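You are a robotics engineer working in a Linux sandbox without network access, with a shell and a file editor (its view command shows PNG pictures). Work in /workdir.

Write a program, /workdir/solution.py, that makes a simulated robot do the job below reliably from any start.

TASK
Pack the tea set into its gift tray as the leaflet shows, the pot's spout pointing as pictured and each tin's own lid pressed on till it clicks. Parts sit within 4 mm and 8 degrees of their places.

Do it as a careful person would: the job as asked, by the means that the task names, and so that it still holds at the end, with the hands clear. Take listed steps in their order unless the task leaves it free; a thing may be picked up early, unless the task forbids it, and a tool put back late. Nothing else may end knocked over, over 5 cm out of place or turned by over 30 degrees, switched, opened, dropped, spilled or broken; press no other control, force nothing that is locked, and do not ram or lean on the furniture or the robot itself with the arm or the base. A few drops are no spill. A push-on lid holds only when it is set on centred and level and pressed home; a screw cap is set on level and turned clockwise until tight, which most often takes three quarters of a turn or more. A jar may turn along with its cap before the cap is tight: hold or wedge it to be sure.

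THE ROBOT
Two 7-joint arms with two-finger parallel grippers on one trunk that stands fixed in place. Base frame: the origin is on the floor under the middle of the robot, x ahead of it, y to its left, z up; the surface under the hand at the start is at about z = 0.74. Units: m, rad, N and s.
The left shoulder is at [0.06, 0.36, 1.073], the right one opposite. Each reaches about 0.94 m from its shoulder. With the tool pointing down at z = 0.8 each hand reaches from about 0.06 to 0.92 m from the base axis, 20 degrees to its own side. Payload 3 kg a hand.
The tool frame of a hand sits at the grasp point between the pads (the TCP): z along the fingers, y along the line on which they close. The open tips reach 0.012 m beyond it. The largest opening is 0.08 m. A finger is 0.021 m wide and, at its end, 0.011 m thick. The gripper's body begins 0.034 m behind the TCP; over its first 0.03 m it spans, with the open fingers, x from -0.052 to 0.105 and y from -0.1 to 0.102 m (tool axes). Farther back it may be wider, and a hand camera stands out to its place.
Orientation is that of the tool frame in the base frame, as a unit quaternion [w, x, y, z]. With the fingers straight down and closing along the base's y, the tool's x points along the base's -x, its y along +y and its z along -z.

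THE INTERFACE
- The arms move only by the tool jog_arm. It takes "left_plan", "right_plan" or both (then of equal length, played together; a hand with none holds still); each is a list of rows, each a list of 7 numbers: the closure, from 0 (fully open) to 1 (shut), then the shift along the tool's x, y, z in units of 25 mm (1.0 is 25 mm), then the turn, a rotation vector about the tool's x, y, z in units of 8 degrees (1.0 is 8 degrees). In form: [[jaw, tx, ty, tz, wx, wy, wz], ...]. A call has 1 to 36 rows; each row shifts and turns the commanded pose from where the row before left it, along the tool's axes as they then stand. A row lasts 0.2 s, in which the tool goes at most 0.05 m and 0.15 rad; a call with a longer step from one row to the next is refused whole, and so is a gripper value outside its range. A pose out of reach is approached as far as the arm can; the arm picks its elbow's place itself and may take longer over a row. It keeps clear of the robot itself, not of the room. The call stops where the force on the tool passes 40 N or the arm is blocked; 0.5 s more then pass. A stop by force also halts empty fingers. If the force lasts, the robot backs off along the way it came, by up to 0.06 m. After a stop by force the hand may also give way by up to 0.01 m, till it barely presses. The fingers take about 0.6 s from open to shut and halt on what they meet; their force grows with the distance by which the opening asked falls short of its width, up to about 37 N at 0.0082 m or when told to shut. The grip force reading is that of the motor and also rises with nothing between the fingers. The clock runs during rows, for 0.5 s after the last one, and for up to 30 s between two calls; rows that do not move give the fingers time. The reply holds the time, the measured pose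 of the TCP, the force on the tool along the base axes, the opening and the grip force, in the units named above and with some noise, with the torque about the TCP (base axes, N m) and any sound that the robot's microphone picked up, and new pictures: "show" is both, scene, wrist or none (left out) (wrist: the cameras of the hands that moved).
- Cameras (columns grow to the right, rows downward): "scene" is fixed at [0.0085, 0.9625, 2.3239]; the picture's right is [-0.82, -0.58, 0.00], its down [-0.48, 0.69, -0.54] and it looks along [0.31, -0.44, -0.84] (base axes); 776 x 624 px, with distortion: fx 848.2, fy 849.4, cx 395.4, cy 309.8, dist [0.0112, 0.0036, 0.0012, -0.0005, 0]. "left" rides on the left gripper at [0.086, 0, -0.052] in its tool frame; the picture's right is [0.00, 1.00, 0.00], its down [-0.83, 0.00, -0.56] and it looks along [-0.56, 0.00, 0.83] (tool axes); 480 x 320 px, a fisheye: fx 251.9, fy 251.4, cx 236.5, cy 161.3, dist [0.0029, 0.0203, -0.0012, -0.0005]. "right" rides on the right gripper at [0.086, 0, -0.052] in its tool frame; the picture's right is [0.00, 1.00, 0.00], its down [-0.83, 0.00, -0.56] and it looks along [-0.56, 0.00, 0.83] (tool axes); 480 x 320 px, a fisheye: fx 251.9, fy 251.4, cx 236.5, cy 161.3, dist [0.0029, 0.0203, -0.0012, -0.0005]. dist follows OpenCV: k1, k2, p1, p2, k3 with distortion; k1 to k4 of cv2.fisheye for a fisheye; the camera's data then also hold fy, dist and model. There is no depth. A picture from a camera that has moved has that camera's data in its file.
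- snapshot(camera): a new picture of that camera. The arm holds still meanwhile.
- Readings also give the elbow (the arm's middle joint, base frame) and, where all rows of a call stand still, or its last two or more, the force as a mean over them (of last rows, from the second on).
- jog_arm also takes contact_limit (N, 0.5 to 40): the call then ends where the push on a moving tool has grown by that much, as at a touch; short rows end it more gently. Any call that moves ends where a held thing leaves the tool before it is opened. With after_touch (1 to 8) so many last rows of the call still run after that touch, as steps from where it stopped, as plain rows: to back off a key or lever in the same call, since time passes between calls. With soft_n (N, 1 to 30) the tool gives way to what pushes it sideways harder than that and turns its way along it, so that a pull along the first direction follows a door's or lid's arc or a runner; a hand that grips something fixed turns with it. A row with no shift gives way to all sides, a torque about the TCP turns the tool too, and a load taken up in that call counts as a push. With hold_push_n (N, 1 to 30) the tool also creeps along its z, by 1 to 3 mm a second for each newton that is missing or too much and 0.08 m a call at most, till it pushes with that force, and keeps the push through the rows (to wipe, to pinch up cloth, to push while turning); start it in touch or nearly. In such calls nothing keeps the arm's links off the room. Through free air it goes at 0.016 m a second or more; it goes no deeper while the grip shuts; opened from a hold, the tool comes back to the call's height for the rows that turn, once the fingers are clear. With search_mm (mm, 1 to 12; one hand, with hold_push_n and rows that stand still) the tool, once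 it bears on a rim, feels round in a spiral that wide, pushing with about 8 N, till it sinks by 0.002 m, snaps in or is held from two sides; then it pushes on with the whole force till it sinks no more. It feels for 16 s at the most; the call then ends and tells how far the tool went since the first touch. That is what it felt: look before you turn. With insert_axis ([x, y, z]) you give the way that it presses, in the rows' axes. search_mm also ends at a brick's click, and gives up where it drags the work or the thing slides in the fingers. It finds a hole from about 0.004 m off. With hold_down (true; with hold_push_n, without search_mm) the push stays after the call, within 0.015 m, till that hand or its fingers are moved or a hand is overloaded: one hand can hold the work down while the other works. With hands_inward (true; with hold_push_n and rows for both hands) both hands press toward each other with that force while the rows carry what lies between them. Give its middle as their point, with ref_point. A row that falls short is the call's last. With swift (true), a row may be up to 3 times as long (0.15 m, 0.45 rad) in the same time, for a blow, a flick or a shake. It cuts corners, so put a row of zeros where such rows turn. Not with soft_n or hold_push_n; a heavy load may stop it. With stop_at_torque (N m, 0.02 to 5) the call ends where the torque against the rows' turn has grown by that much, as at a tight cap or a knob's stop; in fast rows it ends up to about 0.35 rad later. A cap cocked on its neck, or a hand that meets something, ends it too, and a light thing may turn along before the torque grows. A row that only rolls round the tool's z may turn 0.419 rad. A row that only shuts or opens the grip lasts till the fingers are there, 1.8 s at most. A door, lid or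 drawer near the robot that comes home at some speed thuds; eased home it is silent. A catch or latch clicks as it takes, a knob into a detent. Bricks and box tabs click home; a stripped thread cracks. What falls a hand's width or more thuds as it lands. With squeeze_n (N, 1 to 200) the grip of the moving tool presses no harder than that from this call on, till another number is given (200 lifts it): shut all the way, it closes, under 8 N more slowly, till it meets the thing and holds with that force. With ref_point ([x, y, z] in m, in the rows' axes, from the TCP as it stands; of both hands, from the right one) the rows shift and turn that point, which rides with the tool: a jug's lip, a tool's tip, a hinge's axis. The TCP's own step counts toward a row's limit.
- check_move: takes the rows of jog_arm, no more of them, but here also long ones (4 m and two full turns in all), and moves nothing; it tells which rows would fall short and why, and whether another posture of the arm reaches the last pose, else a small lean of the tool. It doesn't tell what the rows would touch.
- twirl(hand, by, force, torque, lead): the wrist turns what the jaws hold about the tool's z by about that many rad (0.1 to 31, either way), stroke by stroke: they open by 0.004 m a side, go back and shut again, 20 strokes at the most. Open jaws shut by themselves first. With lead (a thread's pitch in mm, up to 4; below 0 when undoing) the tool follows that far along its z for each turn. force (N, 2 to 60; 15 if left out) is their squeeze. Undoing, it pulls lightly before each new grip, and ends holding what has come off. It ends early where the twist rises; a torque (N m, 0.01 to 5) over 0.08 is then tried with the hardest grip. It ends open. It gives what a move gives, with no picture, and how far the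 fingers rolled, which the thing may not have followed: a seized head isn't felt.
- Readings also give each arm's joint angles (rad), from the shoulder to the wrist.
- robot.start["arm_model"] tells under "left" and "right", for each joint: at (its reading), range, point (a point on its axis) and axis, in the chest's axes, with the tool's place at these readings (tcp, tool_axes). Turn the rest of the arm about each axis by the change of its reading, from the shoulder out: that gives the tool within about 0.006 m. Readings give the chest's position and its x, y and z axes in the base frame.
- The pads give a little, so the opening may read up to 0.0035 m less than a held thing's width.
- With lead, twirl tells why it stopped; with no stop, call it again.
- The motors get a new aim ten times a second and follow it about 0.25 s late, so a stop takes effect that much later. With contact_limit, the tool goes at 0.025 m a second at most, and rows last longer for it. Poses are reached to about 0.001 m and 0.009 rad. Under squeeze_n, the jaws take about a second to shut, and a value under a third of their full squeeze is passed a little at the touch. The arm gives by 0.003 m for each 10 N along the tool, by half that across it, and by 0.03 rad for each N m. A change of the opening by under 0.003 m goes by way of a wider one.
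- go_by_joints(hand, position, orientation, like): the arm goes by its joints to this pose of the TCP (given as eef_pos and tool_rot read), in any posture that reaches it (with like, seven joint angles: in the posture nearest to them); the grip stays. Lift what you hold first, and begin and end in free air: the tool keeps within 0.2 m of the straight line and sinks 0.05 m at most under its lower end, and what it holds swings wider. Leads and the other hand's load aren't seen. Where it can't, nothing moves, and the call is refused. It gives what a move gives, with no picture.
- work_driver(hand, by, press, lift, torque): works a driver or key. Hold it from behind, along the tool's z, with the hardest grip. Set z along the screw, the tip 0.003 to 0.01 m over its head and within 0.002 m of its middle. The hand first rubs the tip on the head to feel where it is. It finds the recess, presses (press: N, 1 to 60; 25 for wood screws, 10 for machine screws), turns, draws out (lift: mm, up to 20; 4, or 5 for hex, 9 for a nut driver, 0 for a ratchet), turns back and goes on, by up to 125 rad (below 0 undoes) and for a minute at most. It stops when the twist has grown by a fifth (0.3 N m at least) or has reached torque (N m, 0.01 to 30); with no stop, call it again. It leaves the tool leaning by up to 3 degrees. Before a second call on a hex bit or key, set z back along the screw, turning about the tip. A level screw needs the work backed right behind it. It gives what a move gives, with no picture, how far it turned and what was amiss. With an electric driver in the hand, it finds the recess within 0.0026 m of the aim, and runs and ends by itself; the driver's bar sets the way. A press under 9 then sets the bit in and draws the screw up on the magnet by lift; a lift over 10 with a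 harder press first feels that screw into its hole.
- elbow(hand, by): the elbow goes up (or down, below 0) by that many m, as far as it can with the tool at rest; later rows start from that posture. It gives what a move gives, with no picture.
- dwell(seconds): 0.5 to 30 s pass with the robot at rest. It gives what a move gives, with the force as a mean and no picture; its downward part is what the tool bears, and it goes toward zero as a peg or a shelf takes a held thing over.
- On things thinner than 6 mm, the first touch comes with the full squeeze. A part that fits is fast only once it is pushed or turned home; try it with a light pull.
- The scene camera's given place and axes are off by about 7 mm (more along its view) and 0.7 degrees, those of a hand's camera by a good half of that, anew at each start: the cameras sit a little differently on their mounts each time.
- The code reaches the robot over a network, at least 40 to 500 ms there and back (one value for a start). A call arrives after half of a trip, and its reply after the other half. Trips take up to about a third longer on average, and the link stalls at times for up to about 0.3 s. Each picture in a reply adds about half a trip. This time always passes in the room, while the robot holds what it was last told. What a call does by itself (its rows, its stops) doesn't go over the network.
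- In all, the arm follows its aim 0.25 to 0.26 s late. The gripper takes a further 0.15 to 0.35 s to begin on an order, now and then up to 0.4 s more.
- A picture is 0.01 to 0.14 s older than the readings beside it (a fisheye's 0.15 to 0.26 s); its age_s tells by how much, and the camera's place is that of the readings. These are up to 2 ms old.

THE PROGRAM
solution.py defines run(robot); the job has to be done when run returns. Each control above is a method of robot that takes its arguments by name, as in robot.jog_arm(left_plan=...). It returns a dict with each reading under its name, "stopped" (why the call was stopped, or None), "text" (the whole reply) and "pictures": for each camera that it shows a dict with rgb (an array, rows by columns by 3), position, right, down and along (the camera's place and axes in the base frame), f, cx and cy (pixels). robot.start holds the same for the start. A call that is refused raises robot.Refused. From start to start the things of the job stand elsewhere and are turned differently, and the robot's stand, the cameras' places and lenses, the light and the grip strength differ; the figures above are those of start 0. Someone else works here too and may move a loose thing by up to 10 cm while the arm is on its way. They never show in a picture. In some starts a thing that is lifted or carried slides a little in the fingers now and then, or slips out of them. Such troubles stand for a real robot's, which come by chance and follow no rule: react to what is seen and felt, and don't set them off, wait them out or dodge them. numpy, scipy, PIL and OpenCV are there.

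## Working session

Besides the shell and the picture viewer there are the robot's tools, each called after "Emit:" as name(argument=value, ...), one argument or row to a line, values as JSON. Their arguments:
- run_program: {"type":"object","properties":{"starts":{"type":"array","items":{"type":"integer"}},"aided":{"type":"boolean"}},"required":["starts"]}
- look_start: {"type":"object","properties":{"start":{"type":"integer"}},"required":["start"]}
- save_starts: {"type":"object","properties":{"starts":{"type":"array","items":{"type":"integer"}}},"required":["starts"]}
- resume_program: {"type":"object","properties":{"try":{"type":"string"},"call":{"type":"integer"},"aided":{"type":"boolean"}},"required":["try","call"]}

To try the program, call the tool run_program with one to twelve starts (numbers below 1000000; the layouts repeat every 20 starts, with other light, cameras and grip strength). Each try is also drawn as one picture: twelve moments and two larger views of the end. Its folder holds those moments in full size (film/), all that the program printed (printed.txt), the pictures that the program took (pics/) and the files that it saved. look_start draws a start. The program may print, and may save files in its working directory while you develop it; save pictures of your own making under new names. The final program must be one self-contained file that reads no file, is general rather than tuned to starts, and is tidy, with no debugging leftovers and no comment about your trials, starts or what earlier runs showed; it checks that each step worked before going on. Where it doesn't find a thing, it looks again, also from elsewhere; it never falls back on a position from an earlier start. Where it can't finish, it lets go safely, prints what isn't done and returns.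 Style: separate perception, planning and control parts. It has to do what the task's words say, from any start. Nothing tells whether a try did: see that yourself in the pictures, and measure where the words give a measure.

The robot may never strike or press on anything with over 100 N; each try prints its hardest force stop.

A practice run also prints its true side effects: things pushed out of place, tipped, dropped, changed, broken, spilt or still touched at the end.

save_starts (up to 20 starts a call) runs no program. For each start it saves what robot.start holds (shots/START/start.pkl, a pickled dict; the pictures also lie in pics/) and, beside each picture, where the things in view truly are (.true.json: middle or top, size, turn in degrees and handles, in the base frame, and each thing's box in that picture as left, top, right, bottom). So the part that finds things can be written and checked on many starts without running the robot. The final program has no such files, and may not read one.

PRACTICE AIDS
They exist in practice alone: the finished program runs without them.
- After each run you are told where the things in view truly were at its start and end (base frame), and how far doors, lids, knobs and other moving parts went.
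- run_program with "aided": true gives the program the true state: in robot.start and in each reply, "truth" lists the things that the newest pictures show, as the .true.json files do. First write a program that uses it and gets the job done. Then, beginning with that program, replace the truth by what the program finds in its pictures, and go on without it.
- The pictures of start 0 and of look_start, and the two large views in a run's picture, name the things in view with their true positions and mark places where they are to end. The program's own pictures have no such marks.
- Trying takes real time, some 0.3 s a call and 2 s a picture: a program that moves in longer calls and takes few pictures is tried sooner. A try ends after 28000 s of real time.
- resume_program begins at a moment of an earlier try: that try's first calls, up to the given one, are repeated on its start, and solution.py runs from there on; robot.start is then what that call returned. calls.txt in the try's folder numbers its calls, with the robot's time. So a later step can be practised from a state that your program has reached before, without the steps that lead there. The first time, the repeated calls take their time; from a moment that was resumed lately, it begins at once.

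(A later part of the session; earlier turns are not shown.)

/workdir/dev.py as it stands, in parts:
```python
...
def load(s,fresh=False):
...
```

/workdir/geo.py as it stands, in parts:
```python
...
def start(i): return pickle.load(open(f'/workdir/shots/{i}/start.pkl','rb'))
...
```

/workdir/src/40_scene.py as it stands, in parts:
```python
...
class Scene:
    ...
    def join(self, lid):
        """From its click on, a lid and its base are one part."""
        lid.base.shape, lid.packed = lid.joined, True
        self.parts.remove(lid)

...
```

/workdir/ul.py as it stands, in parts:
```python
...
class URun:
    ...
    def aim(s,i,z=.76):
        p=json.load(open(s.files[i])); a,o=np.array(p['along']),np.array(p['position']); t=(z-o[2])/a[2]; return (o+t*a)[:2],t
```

```bash
cd /workdir && cat > a109.py <<'E'
from ul import *
import sys
U=URun(sys.argv[1])
C=[l.split() for l in open(f'runs/{sys.argv[1]}/calls.txt')]
prev=0
for i,c in enumerate(U.calls):
    p=json.load(open(U.files[i]))
    a,t=U.aim(i)
    seq=''.join({'jog_arm':'j','check_move':'c','snapshot':'S','elbow':'E','go_by_joints':'G'}[x[3]] for x in C[prev:c])
    print(i,c,C[c-1][1],U.hands[i][0],a.round(3),round(t,3),np.round(p['position'],3),seq); prev=c
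E
python a109.py 023_start718
```

```text
0 5 6.7 l [0.5  0.25] 0.422 [0.36 0.25 1.16] jcjSc
1 8 11.7 l [0.5 0. ] 0.422 [ 0.37 -0.    1.16] jSc
2 12 18.5 l [0.4  0.28] 0.189 [0.3  0.28 0.92] jScj
3 16 24.6 l [0.4  0.29] 0.233 [0.35 0.2  0.97] ScjS
4 20 29.2 l [0.39 0.28] 0.251 [0.37 0.32 1.01] cjSc
5 23 35.2 l [0.39 0.28] 0.213 [0.45 0.36 0.95] jSc
6 27 40.8 l [0.35 0.25] 0.276 [0.26 0.25 1.02] jScj
7 30 43.9 l [0.35 0.44] 0.277 [0.26 0.44 1.02] Scj
8 34 47.3 l [0.35 0.62] 0.276 [0.26 0.62 1.02] ScjS
9 37 50.4 l [0.58 0.62] 0.278 [0.49 0.62 1.02] cjS
10 41 61.9 l [0.59 0.44] 0.277 [0.49 0.44 1.02] jEcj
11 44 65.8 l [0.58 0.26] 0.278 [0.49 0.25 1.02] Scj
12 51 76.3 r [0.4  0.12] 0.196 [0.28 0.12 0.91] ScjScjS
13 54 83.9 r [0.4  0.12] 0.232 [0.35 0.2  0.97] Ecj
14 58 87.4 r [0.39 0.12] 0.25 [0.37 0.09 1.01] ScjS
15 61 90.6 r [0.39 0.12] 0.212 [0.45 0.04 0.95] cjS
16 67 96.9 r [ 0.35 -0.29] 0.275 [ 0.26 -0.3   1.02] cjScjS
17 70 100.2 r [ 0.35 -0.11] 0.276 [ 0.26 -0.11  1.02] cjS
18 74 111.1 r [0.35 0.07] 0.275 [0.26 0.07 1.02] cjSc
19 77 118.2 r [0.58 0.07] 0.277 [0.49 0.07 1.02] jSc
20 81 125.5 r [ 0.58 -0.11] 0.277 [ 0.49 -0.11  1.02] jScj
21 84 130.7 r [ 0.59 -0.3 ] 0.278 [ 0.49 -0.3   1.02] Scj
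22 88 136.4 r [0.59 0.03] 0.164 [0.5  0.05 0.9 ] ScjS
23 92 146.4 r [0.59 0.04] 0.169 [ 0.57 -0.06  0.9 ] jcjS
24 95 151.7 r [0.58 0.11] 0.168 [0.58 0.02 0.9 ] cjS
25 99 157.1 r [0.59 0.11] 0.168 [0.49 0.11 0.9 ] cjSc
26 102 168.6 r [ 0.49 -0.07] 0.169 [ 0.4  -0.05  0.9 ] jSj
27 106 174.5 r [ 0.49 -0.06] 0.167 [ 0.47 -0.15  0.9 ] cjSc
28 111 185.0 l [0.67 0.57] 0.153 [0.63 0.49 0.89] jScjS
29 114 190.3 l [0.66 0.57] 0.153 [0.58 0.61 0.89] cjS
30 118 198.0 l [0.62 0.22] 0.154 [0.58 0.29 0.89] cjjj
31 121 204.8 l [0.62 0.21] 0.154 [0.55 0.17 0.89] Sjj
32 126 212.6 r [ 0.37 -0.2 ] 0.164 [ 0.28 -0.17  0.9 ] cjjSj
33 130 223.0 r [ 0.37 -0.2 ] 0.168 [ 0.34 -0.29  0.9 ] jjjj
34 133 228.4 r [ 0.35 -0.05] 0.176 [ 0.35 -0.15  0.91] Scj
35 137 234.1 r [ 0.36 -0.06] 0.176 [ 0.26 -0.06  0.91] ScjS
36 142 240.2 r [ 0.34 -0.08] 0.132 [ 0.3  -0.12  0.88] cjjjS
37 149 254.1 r [0.43 0.33] 0.128 [0.39 0.36 0.88] jjcjjSj
38 156 265.9 r [0.44 0.33] 0.15 [0.39 0.36 0.9 ] jjjScjS
39 160 273.9 r [ 0.61 -0.03] 0.164 [ 0.52 -0.01  0.9 ] cjSc
40 163 278.4 r [ 0.61 -0.03] 0.163 [ 0.59 -0.12  0.9 ] jjS
41 168 290.3 r [ 0.6  -0.04] 0.12 [ 0.57 -0.1   0.86] jjjcj
42 175 302.3 r [0.45 0.32] 0.16 [0.41 0.24 0.89] jjSjjjj
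43 181 316.9 r [0.46 0.34] 0.192 [0.41 0.24 0.92] jcjScj
44 184 321.7 r [0.57 0.23] 0.16 [0.58 0.14 0.89] Scj
45 188 328.7 r [0.57 0.23] 0.159 [0.48 0.23 0.89] jjSj
46 192 338.8 r [0.57 0.21] 0.111 [0.56 0.14 0.85] jcjj
47 201 355.5 r [ 0.57 -0.18] 0.089 [ 0.57 -0.23  0.83] jSjjjjScj
48 210 371.3 l [0.53 0.58] 0.184 [0.49 0.48 0.91] ScjScjjSj
49 213 377.1 l [0.53 0.56] 0.184 [0.44 0.6  0.91] jcj
50 218 385.2 l [0.52 0.57] 0.143 [0.45 0.61 0.88] jSjjj
51 226 398.3 l [0.45 0.21] 0.127 [0.42 0.15 0.86] jScjScjS
52 232 407.6 l [0.46 0.23] 0.156 [0.41 0.15 0.89] cjjjSj
53 235 413.1 l [ 0.5  -0.07] 0.177 [ 0.4  -0.07  0.91] jjc
54 238 419.4 l [ 0.49 -0.08] 0.176 [0.49 0.02 0.91] jjj
55 243 429.7 l [ 0.49 -0.06] 0.132 [0.47 0.01 0.87] Sjjjj
56 249 439.1 l [0.46 0.18] 0.129 [0.47 0.25 0.87] ScjScj
57 255 447.5 l [0.46 0.16] 0.159 [0.47 0.25 0.89] ScjjSj
58 258 454.8 l [0.58 0.1 ] 0.174 [0.55 0.19 0.91] jcj
59 261 458.3 l [0.59 0.11] 0.177 [0.49 0.08 0.91] jjS
60 266 468.2 l [0.57 0.12] 0.133 [0.52 0.17 0.87] jjjjS
61 275 491.0 l [0.45 0.12] 0.133 [0.42 0.18 0.87] jcjScjScj
62 280 497.7 l [0.46 0.11] 0.159 [0.41 0.19 0.89] jjSjj
63 284 509.5 l [0.58 0.03] 0.177 [0.56 0.12 0.91] jjcj
64 287 512.5 l [0.59 0.04] 0.18 [0.49 0.02 0.91] jSE
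65 291 516.9 l [0.57 0.04] 0.133 [0.49 0.04 0.87] cjSc
66 299 528.9 l [0.46 0.07] 0.132 [0.46 0.15 0.87] jScjScjj
67 304 535.4 l [0.46 0.06] 0.158 [0.46 0.15 0.89] jSjjc
68 308 543.2 r [ 0.29 -0.17] 0.155 [ 0.23 -0.14  0.9 ] jjjS
69 312 553.1 r [ 0.3  -0.17] 0.158 [ 0.31 -0.24  0.9 ] jjjj
70 317 569.8 r [ 0.32 -0.15] 0.098 [ 0.37 -0.11  0.83] jSjcj
71 326 582.3 r [ 0.3  -0.22] 0.224 [ 0.26 -0.21  0.98] SEcjSEcjj
72 330 588.7 r [ 0.29 -0.11] 0.224 [ 0.22 -0.11  0.97] Sjjj
73 333 595.1 r [ 0.3  -0.17] 0.156 [ 0.23 -0.14  0.9 ] Ecj
74 336 597.5 r [ 0.3  -0.17] 0.16 [ 0.31 -0.24  0.9 ] jjS
75 341 609.4 r [ 0.27 -0.18] 0.109 [ 0.23 -0.21  0.86] jjjjj
76 349 631.7 r [0.45 0.16] 0.151 [0.4  0.13 0.9 ] SjGcjScj
77 355 638.5 r [0.45 0.16] 0.167 [0.39 0.12 0.91] ScjjSj
78 360 649.1 l [ 0.47 -0.2 ] 0.154 [ 0.39 -0.19  0.89] jjcjj
79 364 655.6 l [ 0.48 -0.2 ] 0.16 [ 0.49 -0.11  0.89] jSjj
80 369 664.1 l [ 0.48 -0.17] 0.106 [ 0.49 -0.11  0.85] jjjSc
81 378 679.3 l [0.46 0.11] 0.148 [0.47 0.19 0.88] jScjScjjS
82 385 693.5 l [0.46 0.1 ] 0.172 [0.47 0.2  0.9 ] jjcjjjS
83 390 703.1 r [ 0.37 -0.21] 0.157 [ 0.29 -0.18  0.89] jjjjS
84 393 708.4 r [ 0.37 -0.21] 0.159 [ 0.34 -0.29  0.89] cjS
85 398 725.5 r [ 0.37 -0.24] 0.092 [ 0.37 -0.31  0.82] cjScj
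86 406 740.5 r [0.46 0.04] 0.157 [ 0.46 -0.    0.91] jSjjjjcj
87 412 749.0 r [0.46 0.04] 0.176 [ 0.46 -0.01  0.93] jjSjjj
88 415 754.6 r [ 0.56 -0.14] 0.161 [ 0.53 -0.22  0.89] jjj
89 419 758.7 r [ 0.56 -0.14] 0.161 [ 0.48 -0.1   0.89] cjSc
90 423 774.7 r [ 0.56 -0.16] 0.11 [ 0.56 -0.23  0.85] jScj
91 430 785.1 r [0.39 0.08] 0.114 [0.39 0.02 0.85] jSjjjEc
92 435 792.9 r [0.39 0.1 ] 0.148 [0.39 0.02 0.88] jjjSj
93 439 802.3 r [0.63 0.21] 0.16 [0.62 0.11 0.88] jjjj
94 442 813.1 r [0.63 0.22] 0.161 [0.53 0.2  0.88] Sjj
95 446 818.3 r [0.66 0.21] 0.12 [0.71 0.22 0.87] cjSc
96 455 835.8 r [ 0.39 -0.11] 0.122 [ 0.39 -0.1   0.88] jScjjSjjj
97 465 853.8 r [ 0.39 -0.06] 0.175 [ 0.38 -0.16  0.91] cjjjSjjjjS
98 468 857.1 r [ 0.4  -0.07] 0.175 [ 0.3  -0.06  0.91] cjS
99 472 863.9 r [ 0.4  -0.06] 0.121 [ 0.45 -0.01  0.86] cjSc
100 482 881.8 r [0.4  0.23] 0.125 [0.45 0.27 0.86] jjSjjjcjjj
101 488 893.0 r [0.39 0.22] 0.15 [0.46 0.27 0.89] SjjjjS
102 493 902.7 l [0.59 0.5 ] 0.17 [0.54 0.42 0.9 ] cjScj
103 496 908.3 l [0.59 0.49] 0.17 [0.51 0.54 0.9 ] Scj
104 500 913.8 l [0.56 0.5 ] 0.136 [0.52 0.5  0.89] jSjj
105 509 927.1 l [0.3  0.35] 0.136 [0.26 0.35 0.89] jjcjjjSjj
106 514 936.5 l [0.3  0.35] 0.159 [0.26 0.35 0.92] jjjSc
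107 517 941.0 l [0.32 0.48] 0.172 [0.25 0.52 0.91] jSc
108 520 947.4 l [0.32 0.49] 0.172 [0.31 0.41 0.91] jSc
109 524 956.4 l [0.3  0.46] 0.137 [0.28 0.44 0.89] jjSj
110 533 972.0 l [0.31 0.32] 0.138 [0.29 0.35 0.89] jEcjjjSjj
111 538 981.5 l [0.31 0.31] 0.16 [0.29 0.35 0.91] jjjSc
112 541 985.4 l [0.46 0.47] 0.174 [0.38 0.51 0.9 ] jSc
113 544 991.7 l [0.46 0.47] 0.171 [0.41 0.39 0.9 ] jSc
114 548 1002.0 l [0.43 0.48] 0.132 [0.39 0.51 0.88] jjjS
115 557 1018.6 l [0.31 0.25] 0.133 [0.29 0.3  0.88] jjcjjjSjj
116 564 1036.9 l [0.32 0.24] 0.157 [0.29 0.3  0.9 ] jjjScjS
117 567 1042.4 l [0.6  0.41] 0.171 [0.53 0.47 0.9 ] cjS
118 570 1052.3 l [0.6  0.41] 0.173 [0.54 0.34 0.9 ] cjj
119 574 1059.1 l [0.59 0.42] 0.127 [0.57 0.49 0.86] Sjjj
120 582 1078.1 l [0.32 0.19] 0.129 [0.3  0.26 0.87] cjjjSjjj
121 589 1096.4 l [0.33 0.18] 0.154 [0.3  0.26 0.89] jSjcjSE
122 592 1101.7 l [0.31 0.55] 0.172 [0.23 0.58 0.91] cjS
123 595 1112.7 l [0.3  0.56] 0.17 [0.31 0.48 0.91] jcj
124 600 1119.9 l [0.31 0.56] 0.124 [0.39 0.59 0.85] SEcjS
125 607 1135.0 l [0.33 0.12] 0.127 [0.37 0.04 0.85] cjScjSj
126 613 1148.5 l [0.32 0.13] 0.157 [0.37 0.04 0.87] cjSEcj
127 617 1155.4 l [0.66 0.57] 0.155 [0.58 0.61 0.89] ScjS
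128 620 1162.1 l [0.66 0.57] 0.156 [0.62 0.49 0.89] Ecj
129 624 1173.7 l [0.67 0.59] 0.113 [0.7  0.65 0.85] Sjcj
130 632 1184.9 l [0.33 0.07] 0.13 [0.37 0.14 0.87] ScjScjScTraceback (most recent call last):
  File "/workdir/a109.py", line 10, in <module>
    print(i,c,C[c-1][1],U.hands[i][0],a.round(3),round(t,3),np.round(p['position'],3),seq); prev=c
              ~^^^^^
IndexError: list index out of range
```

View /workdir/runs/023_start718/film.png

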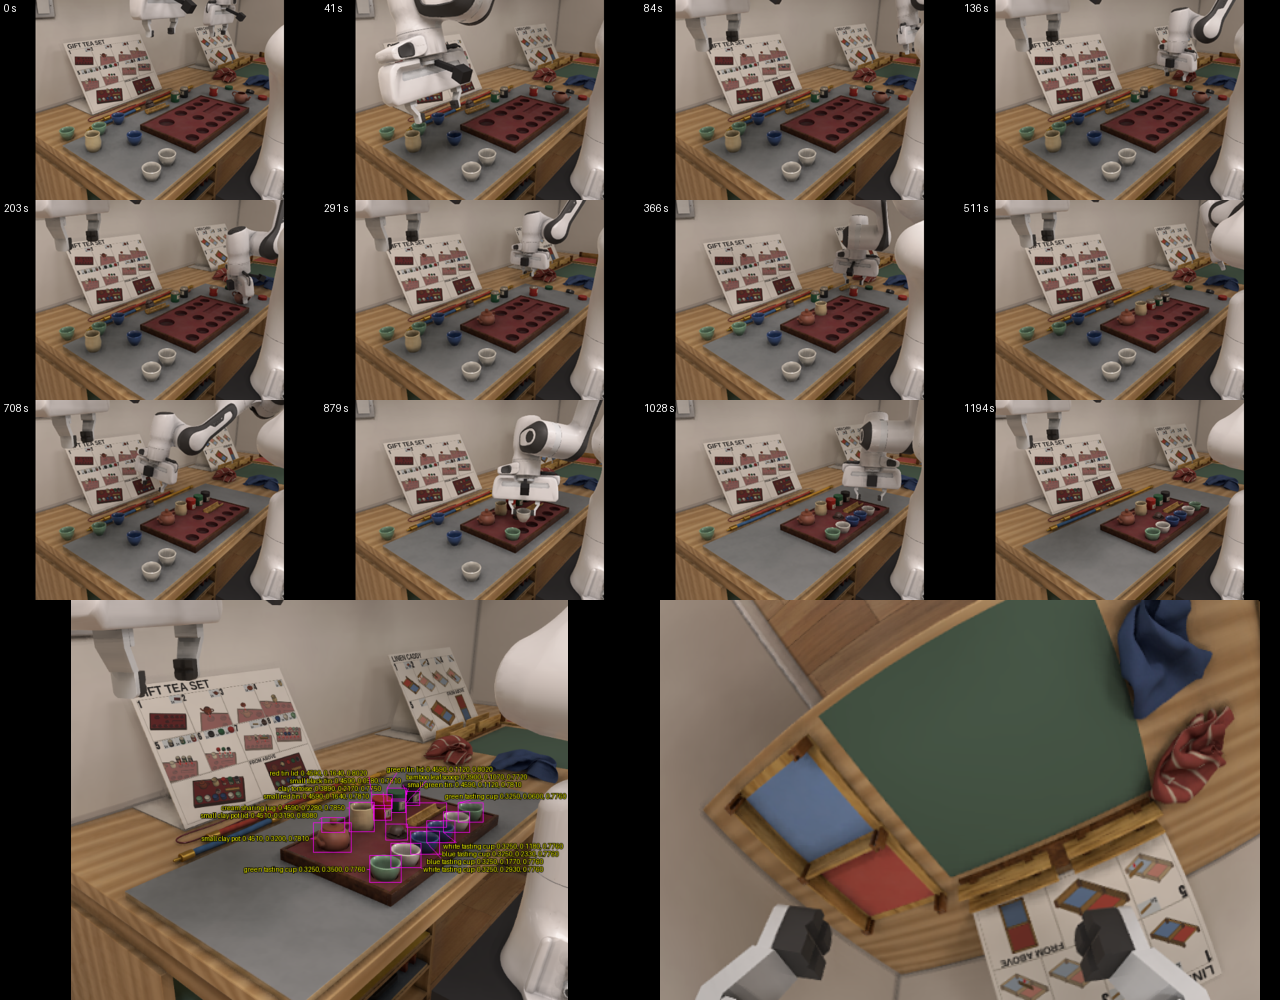

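```bash
cd /workdir && sed -n 290,345p runs/023_start718/calls.txt | tr '\n' ';'; echo; cat runs/023_start718/pics/317_right.json | head -c 900; echo; ls runs/023_start718/pics | sed -n 130,160p | tr '\n' ' '; cat src/50_kin.py
```

```text
290 515.0 s snapshot;291 516.9 s check_move;292 518.5 s jog_arm;293 518.8 s snapshot;294 519.3 s check_move;295 523.5 s jog_arm;296 523.7 s snapshot;297 525.3 s check_move;298 527.7 s jog_arm;299 528.9 s jog_arm;300 530.0 s jog_arm;301 530.2 s snapshot;302 533.2 s jog_arm;303 535.1 s jog_arm;304 535.4 s check_move;305 540.8 s jog_arm;306 542.0 s jog_arm;307 542.9 s jog_arm;308 543.2 s snapshot;309 544.8 s jog_arm;310 548.4 s jog_arm;311 551.2 s jog_arm;312 553.1 s jog_arm;313 556.1 s jog_arm;314 556.3 s snapshot;315 563.0 s jog_arm;316 563.4 s check_move;317 569.8 s jog_arm;318 570.1 s snapshot;319 571.8 s elbow;320 572.1 s check_move;321 576.7 s jog_arm;322 577.0 s snapshot;323 579.4 s elbow;324 579.8 s check_move;325 581.3 s jog_arm;326 582.3 s jog_arm;327 582.6 s snapshot;328 584.0 s jog_arm;329 586.9 s jog_arm;330 588.7 s jog_arm;331 590.2 s elbow;332 590.5 s check_move;333 595.1 s jog_arm;334 596.3 s jog_arm;335 597.3 s jog_arm;336 597.5 s snapshot;337 599.1 s jog_arm;338 602.4 s jog_arm;339 605.1 s jog_arm;340 606.5 s jog_arm;341 609.4 s jog_arm;342 609.7 s snapshot;343 616.0 s jog_arm;344 621.1 s go_by_joints;345 621.5 s check_move;
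{"position": [0.3705, -0.1066, 0.8298], "right": [0.644, -0.765, 0.0117], "down": [-0.5515, -0.4535, 0.7002], "along": [-0.5303, -0.4573, -0.7139], "f": 251.9, "cx": 236.5, "cy": 161.3, "fy": 251.4, "dist": [0.0029, 0.0203, -0.0012, -0.0005], "model": "fisheye", "age_s": 0.171}
275_left.png 280_left.json 280_left.png 284_left.json 284_left.png 287_left.json 287_left.png 291_left.json 291_left.png 299_left.json 299_left.png 304_left.json 304_left.png 308_right.json 308_right.png 312_right.json 312_right.png 317_right.json 317_right.png 326_right.json 326_right.png 330_right.json 330_right.png 333_right.json 333_right.png 336_right.json 336_right.png 341_right.json 341_right.png 349_right.json 349_right.png 
# ======================================================================================
# Planning: reach
# ======================================================================================

DOWN = np.diag([-1.0, 1.0, -1.0])  # fingers down, closing along y, the camera on the robot's side


def attitude(heading, pitch=0.0):
    """The tool's axes at that heading; a positive pitch raises the camera's side of the hand."""
    return turn("z", heading) @ turn("y", pitch) @ DOWN


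def lean_of(pose):
    """The rotation vector by which the tool leans from straight down."""
    return Rotation.from_matrix(swing(-UP, pose[:3, 2])).as_rotvec()


def wrist_of(poses):
    return poses[..., :3, 3] - 0.21 * poses[..., :3, 2]


class Kinematics:
    """The arm's joints, for judging its reach."""

    STRETCHED = 0.47  # the elbow's angle when the arm is straight
    WRIST_TWIST = 1.9  # past this angle of the forearm's roll the wrist may bend the other way and hang low
    KEEP_OFF = 0.31  # the least distance of the wrist from the column under either shoulder

    def __init__(self, start, hand):
        model = start["arm_model"][hand]
        chest = pose_of(np.array(start["chest axes"], float).T, start["chest position"])
        self.side = 1 if hand == "left" else -1
        self.zero = np.array(model["at"])
        self.limits = np.array(model["range"]).T
        self.points = apply(chest, np.array(model["point"]))
        self.axes = unit(np.array(model["axis"]) @ chest[:3, :3].T)
        self.tool = chest @ pose_of(Rotation.from_matrix(np.array(model["tool_axes"]).T).as_matrix(), model["tcp"])
        self.shoulder, self.other_shoulder = self.points[0], self.points[0] * (1, -1, 1)
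        self.rest = pose_of(attitude(30 * self.side), self.shoulder + (0.26, 0.34 * self.side, 0.03))

    def bearing(self, points):
        return heading_of(points - self.shoulder)

    def roll(self, poses):
        """The hand's heading apart from its lean, unwound to lie within the travel of the last joint."""
        middle = self.bearing(poses[..., :3, 3]) - 45 * self.side
        heading = np.degrees(np.arctan2(-poses[..., 1, 0] - poses[..., 0, 1], poses[..., 1, 1] - poses[..., 0, 0]))
        return middle + wrapped(heading - middle)

    def glide(self, start, goal, fine=False):
        """Poses from start to goal, straight but for skirting the shoulders, rolling the way the last joint allows."""
        lean0, lean1, roll0, roll1 = lean_of(start), lean_of(goal), self.roll(start), self.roll(goal)
        degrees = max(abs(roll1 - roll0), np.degrees(np.linalg.norm(lean1 - lean0)))
        distance = np.linalg.norm((goal - start)[:3, 3])
        count = 1 + int(degrees / 8 + distance / 0.015 if fine else max(degrees / 36, distance / 0.18))
        poses = np.array([pose_of(Rotation.from_rotvec(lean0 + t * (lean1 - lean0)).as_matrix()
                                  @ attitude(roll0 + t * (roll1 - roll0)), start[:3, 3] + t * (goal - start)[:3, 3])
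                          for t in np.arange(1, count + 1) / count])
        for shoulder in (self.shoulder, self.other_shoulder):
            away = (wrist_of(poses[:-1]) - shoulder) * (1, 1, 0)
            lacking = self.KEEP_OFF + 0.025 - np.linalg.norm(away, axis=1, keepdims=True)
            poses[:-1, :3, 3] += unit(away) * np.clip(lacking, 0, None) * (distance > 0.1)
        return list(poses)

    def forward(self, joints):
        """For rows of joint angles: the tool's axes and place, and each joint's axis and a point on it."""
        rotation, shift = np.tile(np.eye(3), (len(joints), 1, 1)), np.zeros((len(joints), 3))
        axes, points = [], []
        for axis, point, angle in zip(self.axes, self.points, (joints - self.zero).T[..., None, None]):
            axes.append(rotation @ axis)
            points.append(rotation @ point + shift)
            cross = np.array([[0, -axis[2], axis[1]], [axis[2], 0, -axis[0]], [-axis[1], axis[0], 0]])
            rotation = rotation @ (np.eye(3) + np.sin(angle) * cross + (1 - np.cos(angle)) * (cross @ cross))
            shift = points[-1] - rotation @ point
        return rotation @ self.tool[:3, :3], rotation @ self.tool[:3, 3] + shift, np.stack(axes, 1), np.stack(points, 1)

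    def plain_posture(self, poses):
        """Rough joint angles for poses, with the elbow up and in line with the hand."""
        bearing = np.radians(self.bearing(poses[:, :3, 3]))
        joints = np.tile([0, 0.4, 0, 1.9, 0, 0.85, 0], (len(poses), 1))
        joints[:, 0] = -self.side * bearing
        joints[:, 6] = self.side * (np.radians(self.roll(poses)) - bearing)
        return joints

    def solve(self, poses):
        """For each pose, with the elbow up: the angle (rad) that the tightest joint has left, or -1 out of reach."""
        poses = np.asarray(poses)
        joints = self.plain_posture(poses)
        ease = np.array([1, 1, 0.4, 1, 1, 1, 1])
        left = np.arange(len(poses))
        for _ in range(25):
            rotations, places, axes, points = self.forward(joints[left])
            spin = np.cross(rotations, poses[left, :3, :3], axis=1).sum(-1) / 2
            miss = np.c_[poses[left, :3, 3] - places, 0.3 * spin]
            columns = np.dstack([np.cross(axes, places[:, None] - points), 0.3 * axes]) * ease[:, None]
            gram = columns.transpose(0, 2, 1) @ columns + 2e-4 * np.eye(6)
            step = (columns @ np.linalg.solve(gram, miss[..., None]))[..., 0] * ease
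            joints[left] += step / np.maximum(1, abs(step).max(1, keepdims=True) / 0.35)
            joints[:, 3] = np.maximum(joints[:, 3], self.STRETCHED)
            left = left[np.linalg.norm(miss, axis=1) > 2 * MM]
            if not len(left):
                break
        spare = np.minimum(joints - self.limits[0], self.limits[1] - joints)
        spare[:, 3] = np.minimum(spare[:, 3], joints[:, 3] - self.STRETCHED)
        spare[:, 4] = self.WRIST_TWIST - abs(joints[:, 4])
        spare[:, 5] = np.minimum(spare[:, 5], joints[:, 5])
        spare[left] = -1.0
        room = np.linalg.norm((wrist_of(poses) - self.other_shoulder)[:, :2], axis=1) - self.KEEP_OFF
        return np.minimum(spare.min(1), 3 * room)

    def reaches(self, point, pitches=(0,)):
        """Whether the hand gets to a point with its fingers down, or at one of the given pitches."""
        return (self.solve([pose_of(attitude(self.bearing(point), pitch), point) for pitch in pitches]) > 0.1).any()
```

```bash
cd /workdir && cat > a109.py <<'E'
from ul import *
import sys
U=URun(sys.argv[1])
C=[l.split() for l in open(f'runs/{sys.argv[1]}/calls.txt')]
S=[i+1 for i,c in enumerate(C) if c[3]=='snapshot']
print(len(S),len(U.calls))
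prev=0
for i,c in enumerate(S):
    p=json.load(open(U.files[i]))
    a,t=U.aim(i)
    seq=' '.join({'jog_arm':'j','check_move':'c','snapshot':'S','elbow':'E','go_by_joints':'G'}[x[3]]+x[1] for x in C[prev:c])
    if int(sys.argv[2])<=i<int(sys.argv[3]): print(i,U.calls[i],'call',c,U.hands[i][0],a.round(3),round(t,3),np.round(p['position'],3),seq)
    prev=c
E
python a109.py 023_start718 64 80
```

```text
146 146
64 287 call 250 l [0.59 0.04] 0.18 [0.49 0.02 0.91] c434.5 j439.1 S439.3
65 291 call 254 l [0.57 0.04] 0.133 [0.49 0.04 0.87] c441.5 j443.0 j444.0 S444.2
66 299 call 261 l [0.46 0.07] 0.132 [0.46 0.15 0.87] j447.5 j449.9 c450.2 j454.8 j457.0 j458.0 S458.3
67 304 call 266 l [0.46 0.06] 0.158 [0.46 0.15 0.89] j459.8 j463.6 j464.9 j468.0 S468.2
68 308 call 270 r [ 0.29 -0.17] 0.155 [ 0.23 -0.14  0.9 ] j474.6 c474.9 j479.3 S479.7
69 312 call 273 r [ 0.3  -0.17] 0.158 [ 0.31 -0.24  0.9 ] c480.1 j484.3 S484.5
70 317 call 278 r [ 0.32 -0.15] 0.098 [ 0.37 -0.11  0.83] c486.2 j491.0 j492.0 j492.9 S493.2
71 326 call 286 r [ 0.3  -0.22] 0.224 [ 0.26 -0.21  0.98] j494.6 j497.7 j499.7 j501.1 c501.5 j509.5 j510.4 S510.7
72 330 call 290 r [ 0.29 -0.11] 0.224 [ 0.22 -0.11  0.97] E512.5 c512.8 j514.6 S515.0
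73 333 call 293 r [ 0.3  -0.17] 0.156 [ 0.23 -0.14  0.9 ] c516.9 j518.5 S518.8
74 336 call 296 r [ 0.3  -0.17] 0.16 [ 0.31 -0.24  0.9 ] c519.3 j523.5 S523.7
75 341 call 301 r [ 0.27 -0.18] 0.109 [ 0.23 -0.21  0.86] c525.3 j527.7 j528.9 j530.0 S530.2
76 349 call 308 r [0.45 0.16] 0.151 [0.4  0.13 0.9 ] j533.2 j535.1 c535.4 j540.8 j542.0 j542.9 S543.2
77 355 call 314 r [0.45 0.16] 0.167 [0.39 0.12 0.91] j544.8 j548.4 j551.2 j553.1 j556.1 S556.3
78 360 call 318 l [ 0.47 -0.2 ] 0.154 [ 0.39 -0.19  0.89] j563.0 c563.4 j569.8 S570.1
79 364 call 322 l [ 0.48 -0.2 ] 0.16 [ 0.49 -0.11  0.89] E571.8 c572.1 j576.7 S577.0
```

```bash
cd /workdir && cat > solution.py <<'E'
def run(robot):
    print(robot.start.get("text"))
    for c in ("right","scene"):
        robot.snapshot(camera=c)
E
python - <<'E'
import cv2,numpy as np
ims=[cv2.imread(f'/workdir/runs/023_start718/pics/{n}_right.png') for n in (308,312,317,326,333,341)]
cv2.imwrite('/workdir/v/a.png',np.vstack([np.hstack(ims[:3]),np.hstack(ims[3:])]))
E
```

```text
(no output)
```

Emit:
resume_program(
  try="023_start718",
  call=280,
)

```text
start 718: the program ran to its end; ended at 492 s after 2 calls; force stops 0; side effects: none; picture: runs/024_start718/film.png
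truly, at the start (base frame, m): green tasting cup middle [0.587, 0.499, 0.769], turned 129.0 degrees; white tasting cup middle [0.305, 0.555, 0.769], turned -134.0 degrees; blue tasting cup middle [0.455, 0.468, 0.769], turned 158.0 degrees; blue tasting cup middle [0.599, 0.409, 0.769], turned 93.0 degrees; white tasting cup middle [0.315, 0.483, 0.769], turned -90.0 degrees; green tasting cup middle [0.658, 0.572, 0.757], turned -11.0 degrees; small clay pot middle [0.354, -0.061, 0.774], turned -15.0 degrees; small clay pot lid middle [0.611, -0.028, 0.764], turned 76.0 degrees; cream sharing jug middle [0.523, 0.567, 0.778], turned 180.0 degrees; small red tin middle [0.49, -0.069, 0.774], turned -64.0 degrees; small green tin middle [0.579, 0.106, 0.774], turned -81.0 degrees; small black tin middle [0.582, 0.036, 0.774], turned 177.0 degrees; bamboo leaf scoop middle [0.571, 0.231, 0.759], turned -96.0 degrees; clay tortoise middle [0.631, 0.215, 0.762], turned -2.0 degrees; red tin lid middle [0.298, -0.166, 0.759], turned 156.0 degrees; green tin lid middle [0.477, -0.2, 0.759], turned -6.0 degrees
truly, at the end (base frame, m): green tasting cup middle [0.587, 0.499, 0.769], turned 129.0 degrees; white tasting cup middle [0.305, 0.555, 0.769], turned -134.0 degrees; blue tasting cup middle [0.455, 0.468, 0.769], turned 158.0 degrees; blue tasting cup middle [0.599, 0.409, 0.769], turned 93.0 degrees; white tasting cup middle [0.315, 0.483, 0.769], turned -90.0 degrees; green tasting cup middle [0.658, 0.572, 0.757], turned -11.0 degrees; small clay pot middle [0.451, 0.321, 0.781], turned -90.0 degrees; small clay pot lid middle [0.451, 0.32, 0.808], turned 76.0 degrees; cream sharing jug middle [0.459, 0.229, 0.785], turned -92.0 degrees; small red tin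 middle [0.46, 0.164, 0.781], turned -89.0 degrees; small green tin middle [0.459, 0.112, 0.781], turned -93.0 degrees; small black tin middle [0.46, 0.059, 0.781], turned 90.0 degrees; bamboo leaf scoop middle [0.565, -0.14, 0.759], turned -90.0 degrees; clay tortoise middle [0.631, 0.215, 0.762], turned -2.0 degrees; red tin lid middle [0.298, -0.166, 0.759], turned 156.0 degrees; green tin lid middle [0.477, -0.2, 0.759], turned -6.0 degrees
clock: 491.0
left_eef_pos: [0.3213, 0.6991, 1.1029]
left_tool_rot: [-0.004, -0.261, 0.965, -0.001]
left_force: [-1.1, 0.0, -1.8]
left_torque: [0.0, -0.01, -0.01]
left_grip_width: 0.0514
left_grasp_force: 0.1
left_joint angles: [-1.134, -0.391, 0.201, 2.386, 0.079, 1.148, -0.454]
left_elbow: [0.0556, 0.3131, 1.3962]
right_eef_pos: [0.2994, -0.1642, 0.7664]
right_tool_rot: [0.026, 0.937, 0.34, -0.081]
right_force: [0.6, -0.5, 0.9]
right_torque: [0.0, 0.03, 0.04]
right_grip_width: 0.0516
right_grasp_force: 0.0
right_joint angles: [-0.178, 0.319, 0.658, 2.806, -0.744, 0.335, -2.63]
right_elbow: [0.226, -0.3373, 1.3518]
right joints allow a turn about the tool's z of: [6.109, -1.222]
chest position: [0.0001, 0.0, 1.0729]
chest axes: [[1.0, 0.0, 0.0], [0.0, 1.0, 0.0], [0.0, 0.0, 1.0]]
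```

View /workdir/v/a.png

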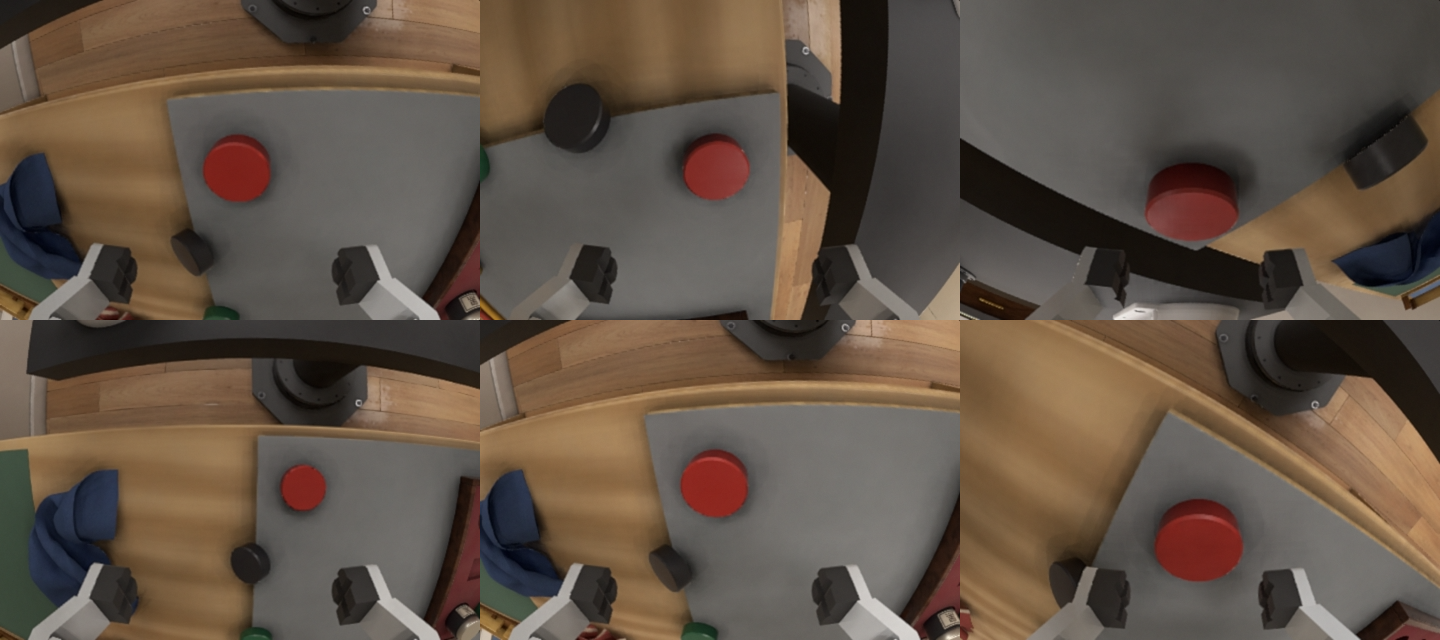

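```bash
cd /workdir && ls runs/024_start718/pics && cat > solution.py <<'E'
import numpy as np
from scipy.spatial.transform import Rotation
def run(robot):
    s=robot.start
    print({k:s[k] for k in s if k.startswith("right") or k=="stopped"})
    w,x,y,z=s["right_tool_rot"]; R=Rotation.from_quat([x,y,z,w]).as_matrix()
    d=R.T@np.array([0,0,-0.003])/0.025
    for i in range(10):
        r=robot.jog_arm(right_plan=[[0.355,*map(float,d),0,0,0]],contact_limit=3)
        print(r["right_eef_pos"],r["right_force"],r["right_torque"],r["right_joint angles"],r["stopped"])
E
python - <<'E'
import cv2,glob,numpy as np
F=sorted(glob.glob('/workdir/runs/024_start718/pics/*.png')); print(F)
E
```

```text
321_right.json
321_right.png
322_scene.json
322_scene.png
['/workdir/runs/024_start718/pics/321_right.png', '/workdir/runs/024_start718/pics/322_scene.png']
```

Emit:
resume_program(
  try="023_start718",
  call=279,
)

```text
start 718: the program ran to its end; ended at 499 s after 10 calls; force stops 1, the hardest at 40 N; side effects: gs board is still touched; picture: runs/025_start718/film.png
truly, at the start (base frame, m): green tasting cup middle [0.587, 0.499, 0.769], turned 129.0 degrees; white tasting cup middle [0.305, 0.555, 0.769], turned -134.0 degrees; blue tasting cup middle [0.455, 0.468, 0.769], turned 158.0 degrees; blue tasting cup middle [0.599, 0.409, 0.769], turned 93.0 degrees; white tasting cup middle [0.315, 0.483, 0.769], turned -90.0 degrees; green tasting cup middle [0.658, 0.572, 0.757], turned -11.0 degrees; small clay pot middle [0.354, -0.061, 0.774], turned -15.0 degrees; small clay pot lid middle [0.611, -0.028, 0.764], turned 76.0 degrees; cream sharing jug middle [0.523, 0.567, 0.778], turned 180.0 degrees; small red tin middle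 [0.49, -0.069, 0.774], turned -64.0 degrees; small green tin middle [0.579, 0.106, 0.774], turned -81.0 degrees; small black tin middle [0.582, 0.036, 0.774], turned 177.0 degrees; bamboo leaf scoop middle [0.571, 0.231, 0.759], turned -96.0 degrees; clay tortoise middle [0.631, 0.215, 0.762], turned -2.0 degrees; red tin lid middle [0.298, -0.166, 0.759], turned 156.0 degrees; green tin lid middle [0.477, -0.2, 0.759], turned -6.0 degrees
truly, at the end (base frame, m): green tasting cup middle [0.587, 0.499, 0.769], turned 129.0 degrees; white tasting cup middle [0.305, 0.555, 0.769], turned -134.0 degrees; blue tasting cup middle [0.455, 0.468, 0.769], turned 158.0 degrees; blue tasting cup middle [0.599, 0.409, 0.769], turned 93.0 degrees; white tasting cup middle [0.315, 0.483, 0.769], turned -90.0 degrees; green tasting cup middle [0.658, 0.572, 0.757], turned -11.0 degrees; small clay pot middle [0.451, 0.321, 0.781], turned -90.0 degrees; small clay pot lid middle [0.451, 0.32, 0.808], turned 76.0 degrees; cream sharing jug middle [0.459, 0.229, 0.785], turned -92.0 degrees; small red tin middle [0.46, 0.164, 0.781], turned -89.0 degrees; small green tin middle [0.459, 0.112, 0.781], turned -93.0 degrees; small black tin middle [0.46, 0.059, 0.781], turned 90.0 degrees; bamboo leaf scoop middle [0.565, -0.14, 0.759], turned -90.0 degrees; clay tortoise middle [0.631, 0.215, 0.762], turned -2.0 degrees; red tin lid middle [0.298, -0.166, 0.759], turned 156.0 degrees; green tin lid middle [0.477, -0.2, 0.759], turned -6.0 degrees
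{'stopped': None, 'right_eef_pos': [0.2997, -0.1636, 0.7949], 'right_tool_rot': [0.028, 0.938, 0.336, -0.08], 'right_force': [0.6, -0.5, 0.9], 'right_torque': [0.0, 0.03, 0.04], 'right_grip_width': 0.0516, 'right_grasp_force': 0.0, 'right_joint angles': [-0.358, 0.188, 0.909, 2.857, -0.475, 0.377, -2.813], 'right_elbow': [0.183, -0.3353, 1.3728], "right joints allow a turn about the tool's z of": [5.236, -1.222]}
[0.2997, -0.1637, 0.7914] [0.2, -0.1, 0.3] [0.03, -0.02, 0.01] [-0.33, 0.208, 0.869, 2.852, -0.517, 0.372, -2.784] None
[0.2998, -0.1636, 0.7883] [0.3, -0.2, -1.1] [-0.01, -0.02, 0.01] [-0.307, 0.222, 0.84, 2.847, -0.552, 0.367, -2.759] None
[0.2995, -0.1636, 0.7853] [-1.3, -0.1, -0.1] [0.03, 0.01, 0.01] [-0.284, 0.237, 0.808, 2.84, -0.585, 0.363, -2.735] None
[0.2996, -0.1635, 0.7824] [-1.1, 0.3, 0.1] [0.03, -0.02, -0.01] [-0.265, 0.251, 0.78, 2.834, -0.614, 0.358, -2.714] None
[0.2994, -0.1636, 0.7793] [-0.8, 0.0, 0.5] [0.0, -0.06, 0.04] [-0.244, 0.264, 0.754, 2.829, -0.642, 0.353, -2.693] None
[0.2993, -0.1637, 0.7761] [-0.5, 0.5, 0.7] [-0.03, 0.0, 0.0] [-0.227, 0.278, 0.73, 2.824, -0.67, 0.349, -2.674] None
[0.2993, -0.1636, 0.7731] [0.2, 0.0, -0.2] [0.0, 0.0, 0.02] [-0.209, 0.291, 0.705, 2.819, -0.695, 0.344, -2.655] None
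[0.2997, -0.1638, 0.7705] [-0.6, -0.5, -0.8] [0.03, 0.02, 0.0] [-0.194, 0.302, 0.684, 2.813, -0.717, 0.34, -2.639] None
[0.2996, -0.1637, 0.7672] [1.2, -0.2, -0.5] [-0.03, 0.0, 0.01] [-0.175, 0.316, 0.658, 2.806, -0.745, 0.335, -2.62] None
[0.3, -0.164, 0.7656] [0.4, -0.8, 0.4] [0.03, 0.0, 0.01] [-0.168, 0.321, 0.649, 2.805, -0.756, 0.333, -2.609] stopped in row 1 (right hand): the force on the tool passed its limit at 40 N (the readings are from after the stop); the commanded pose is now the measured one
```

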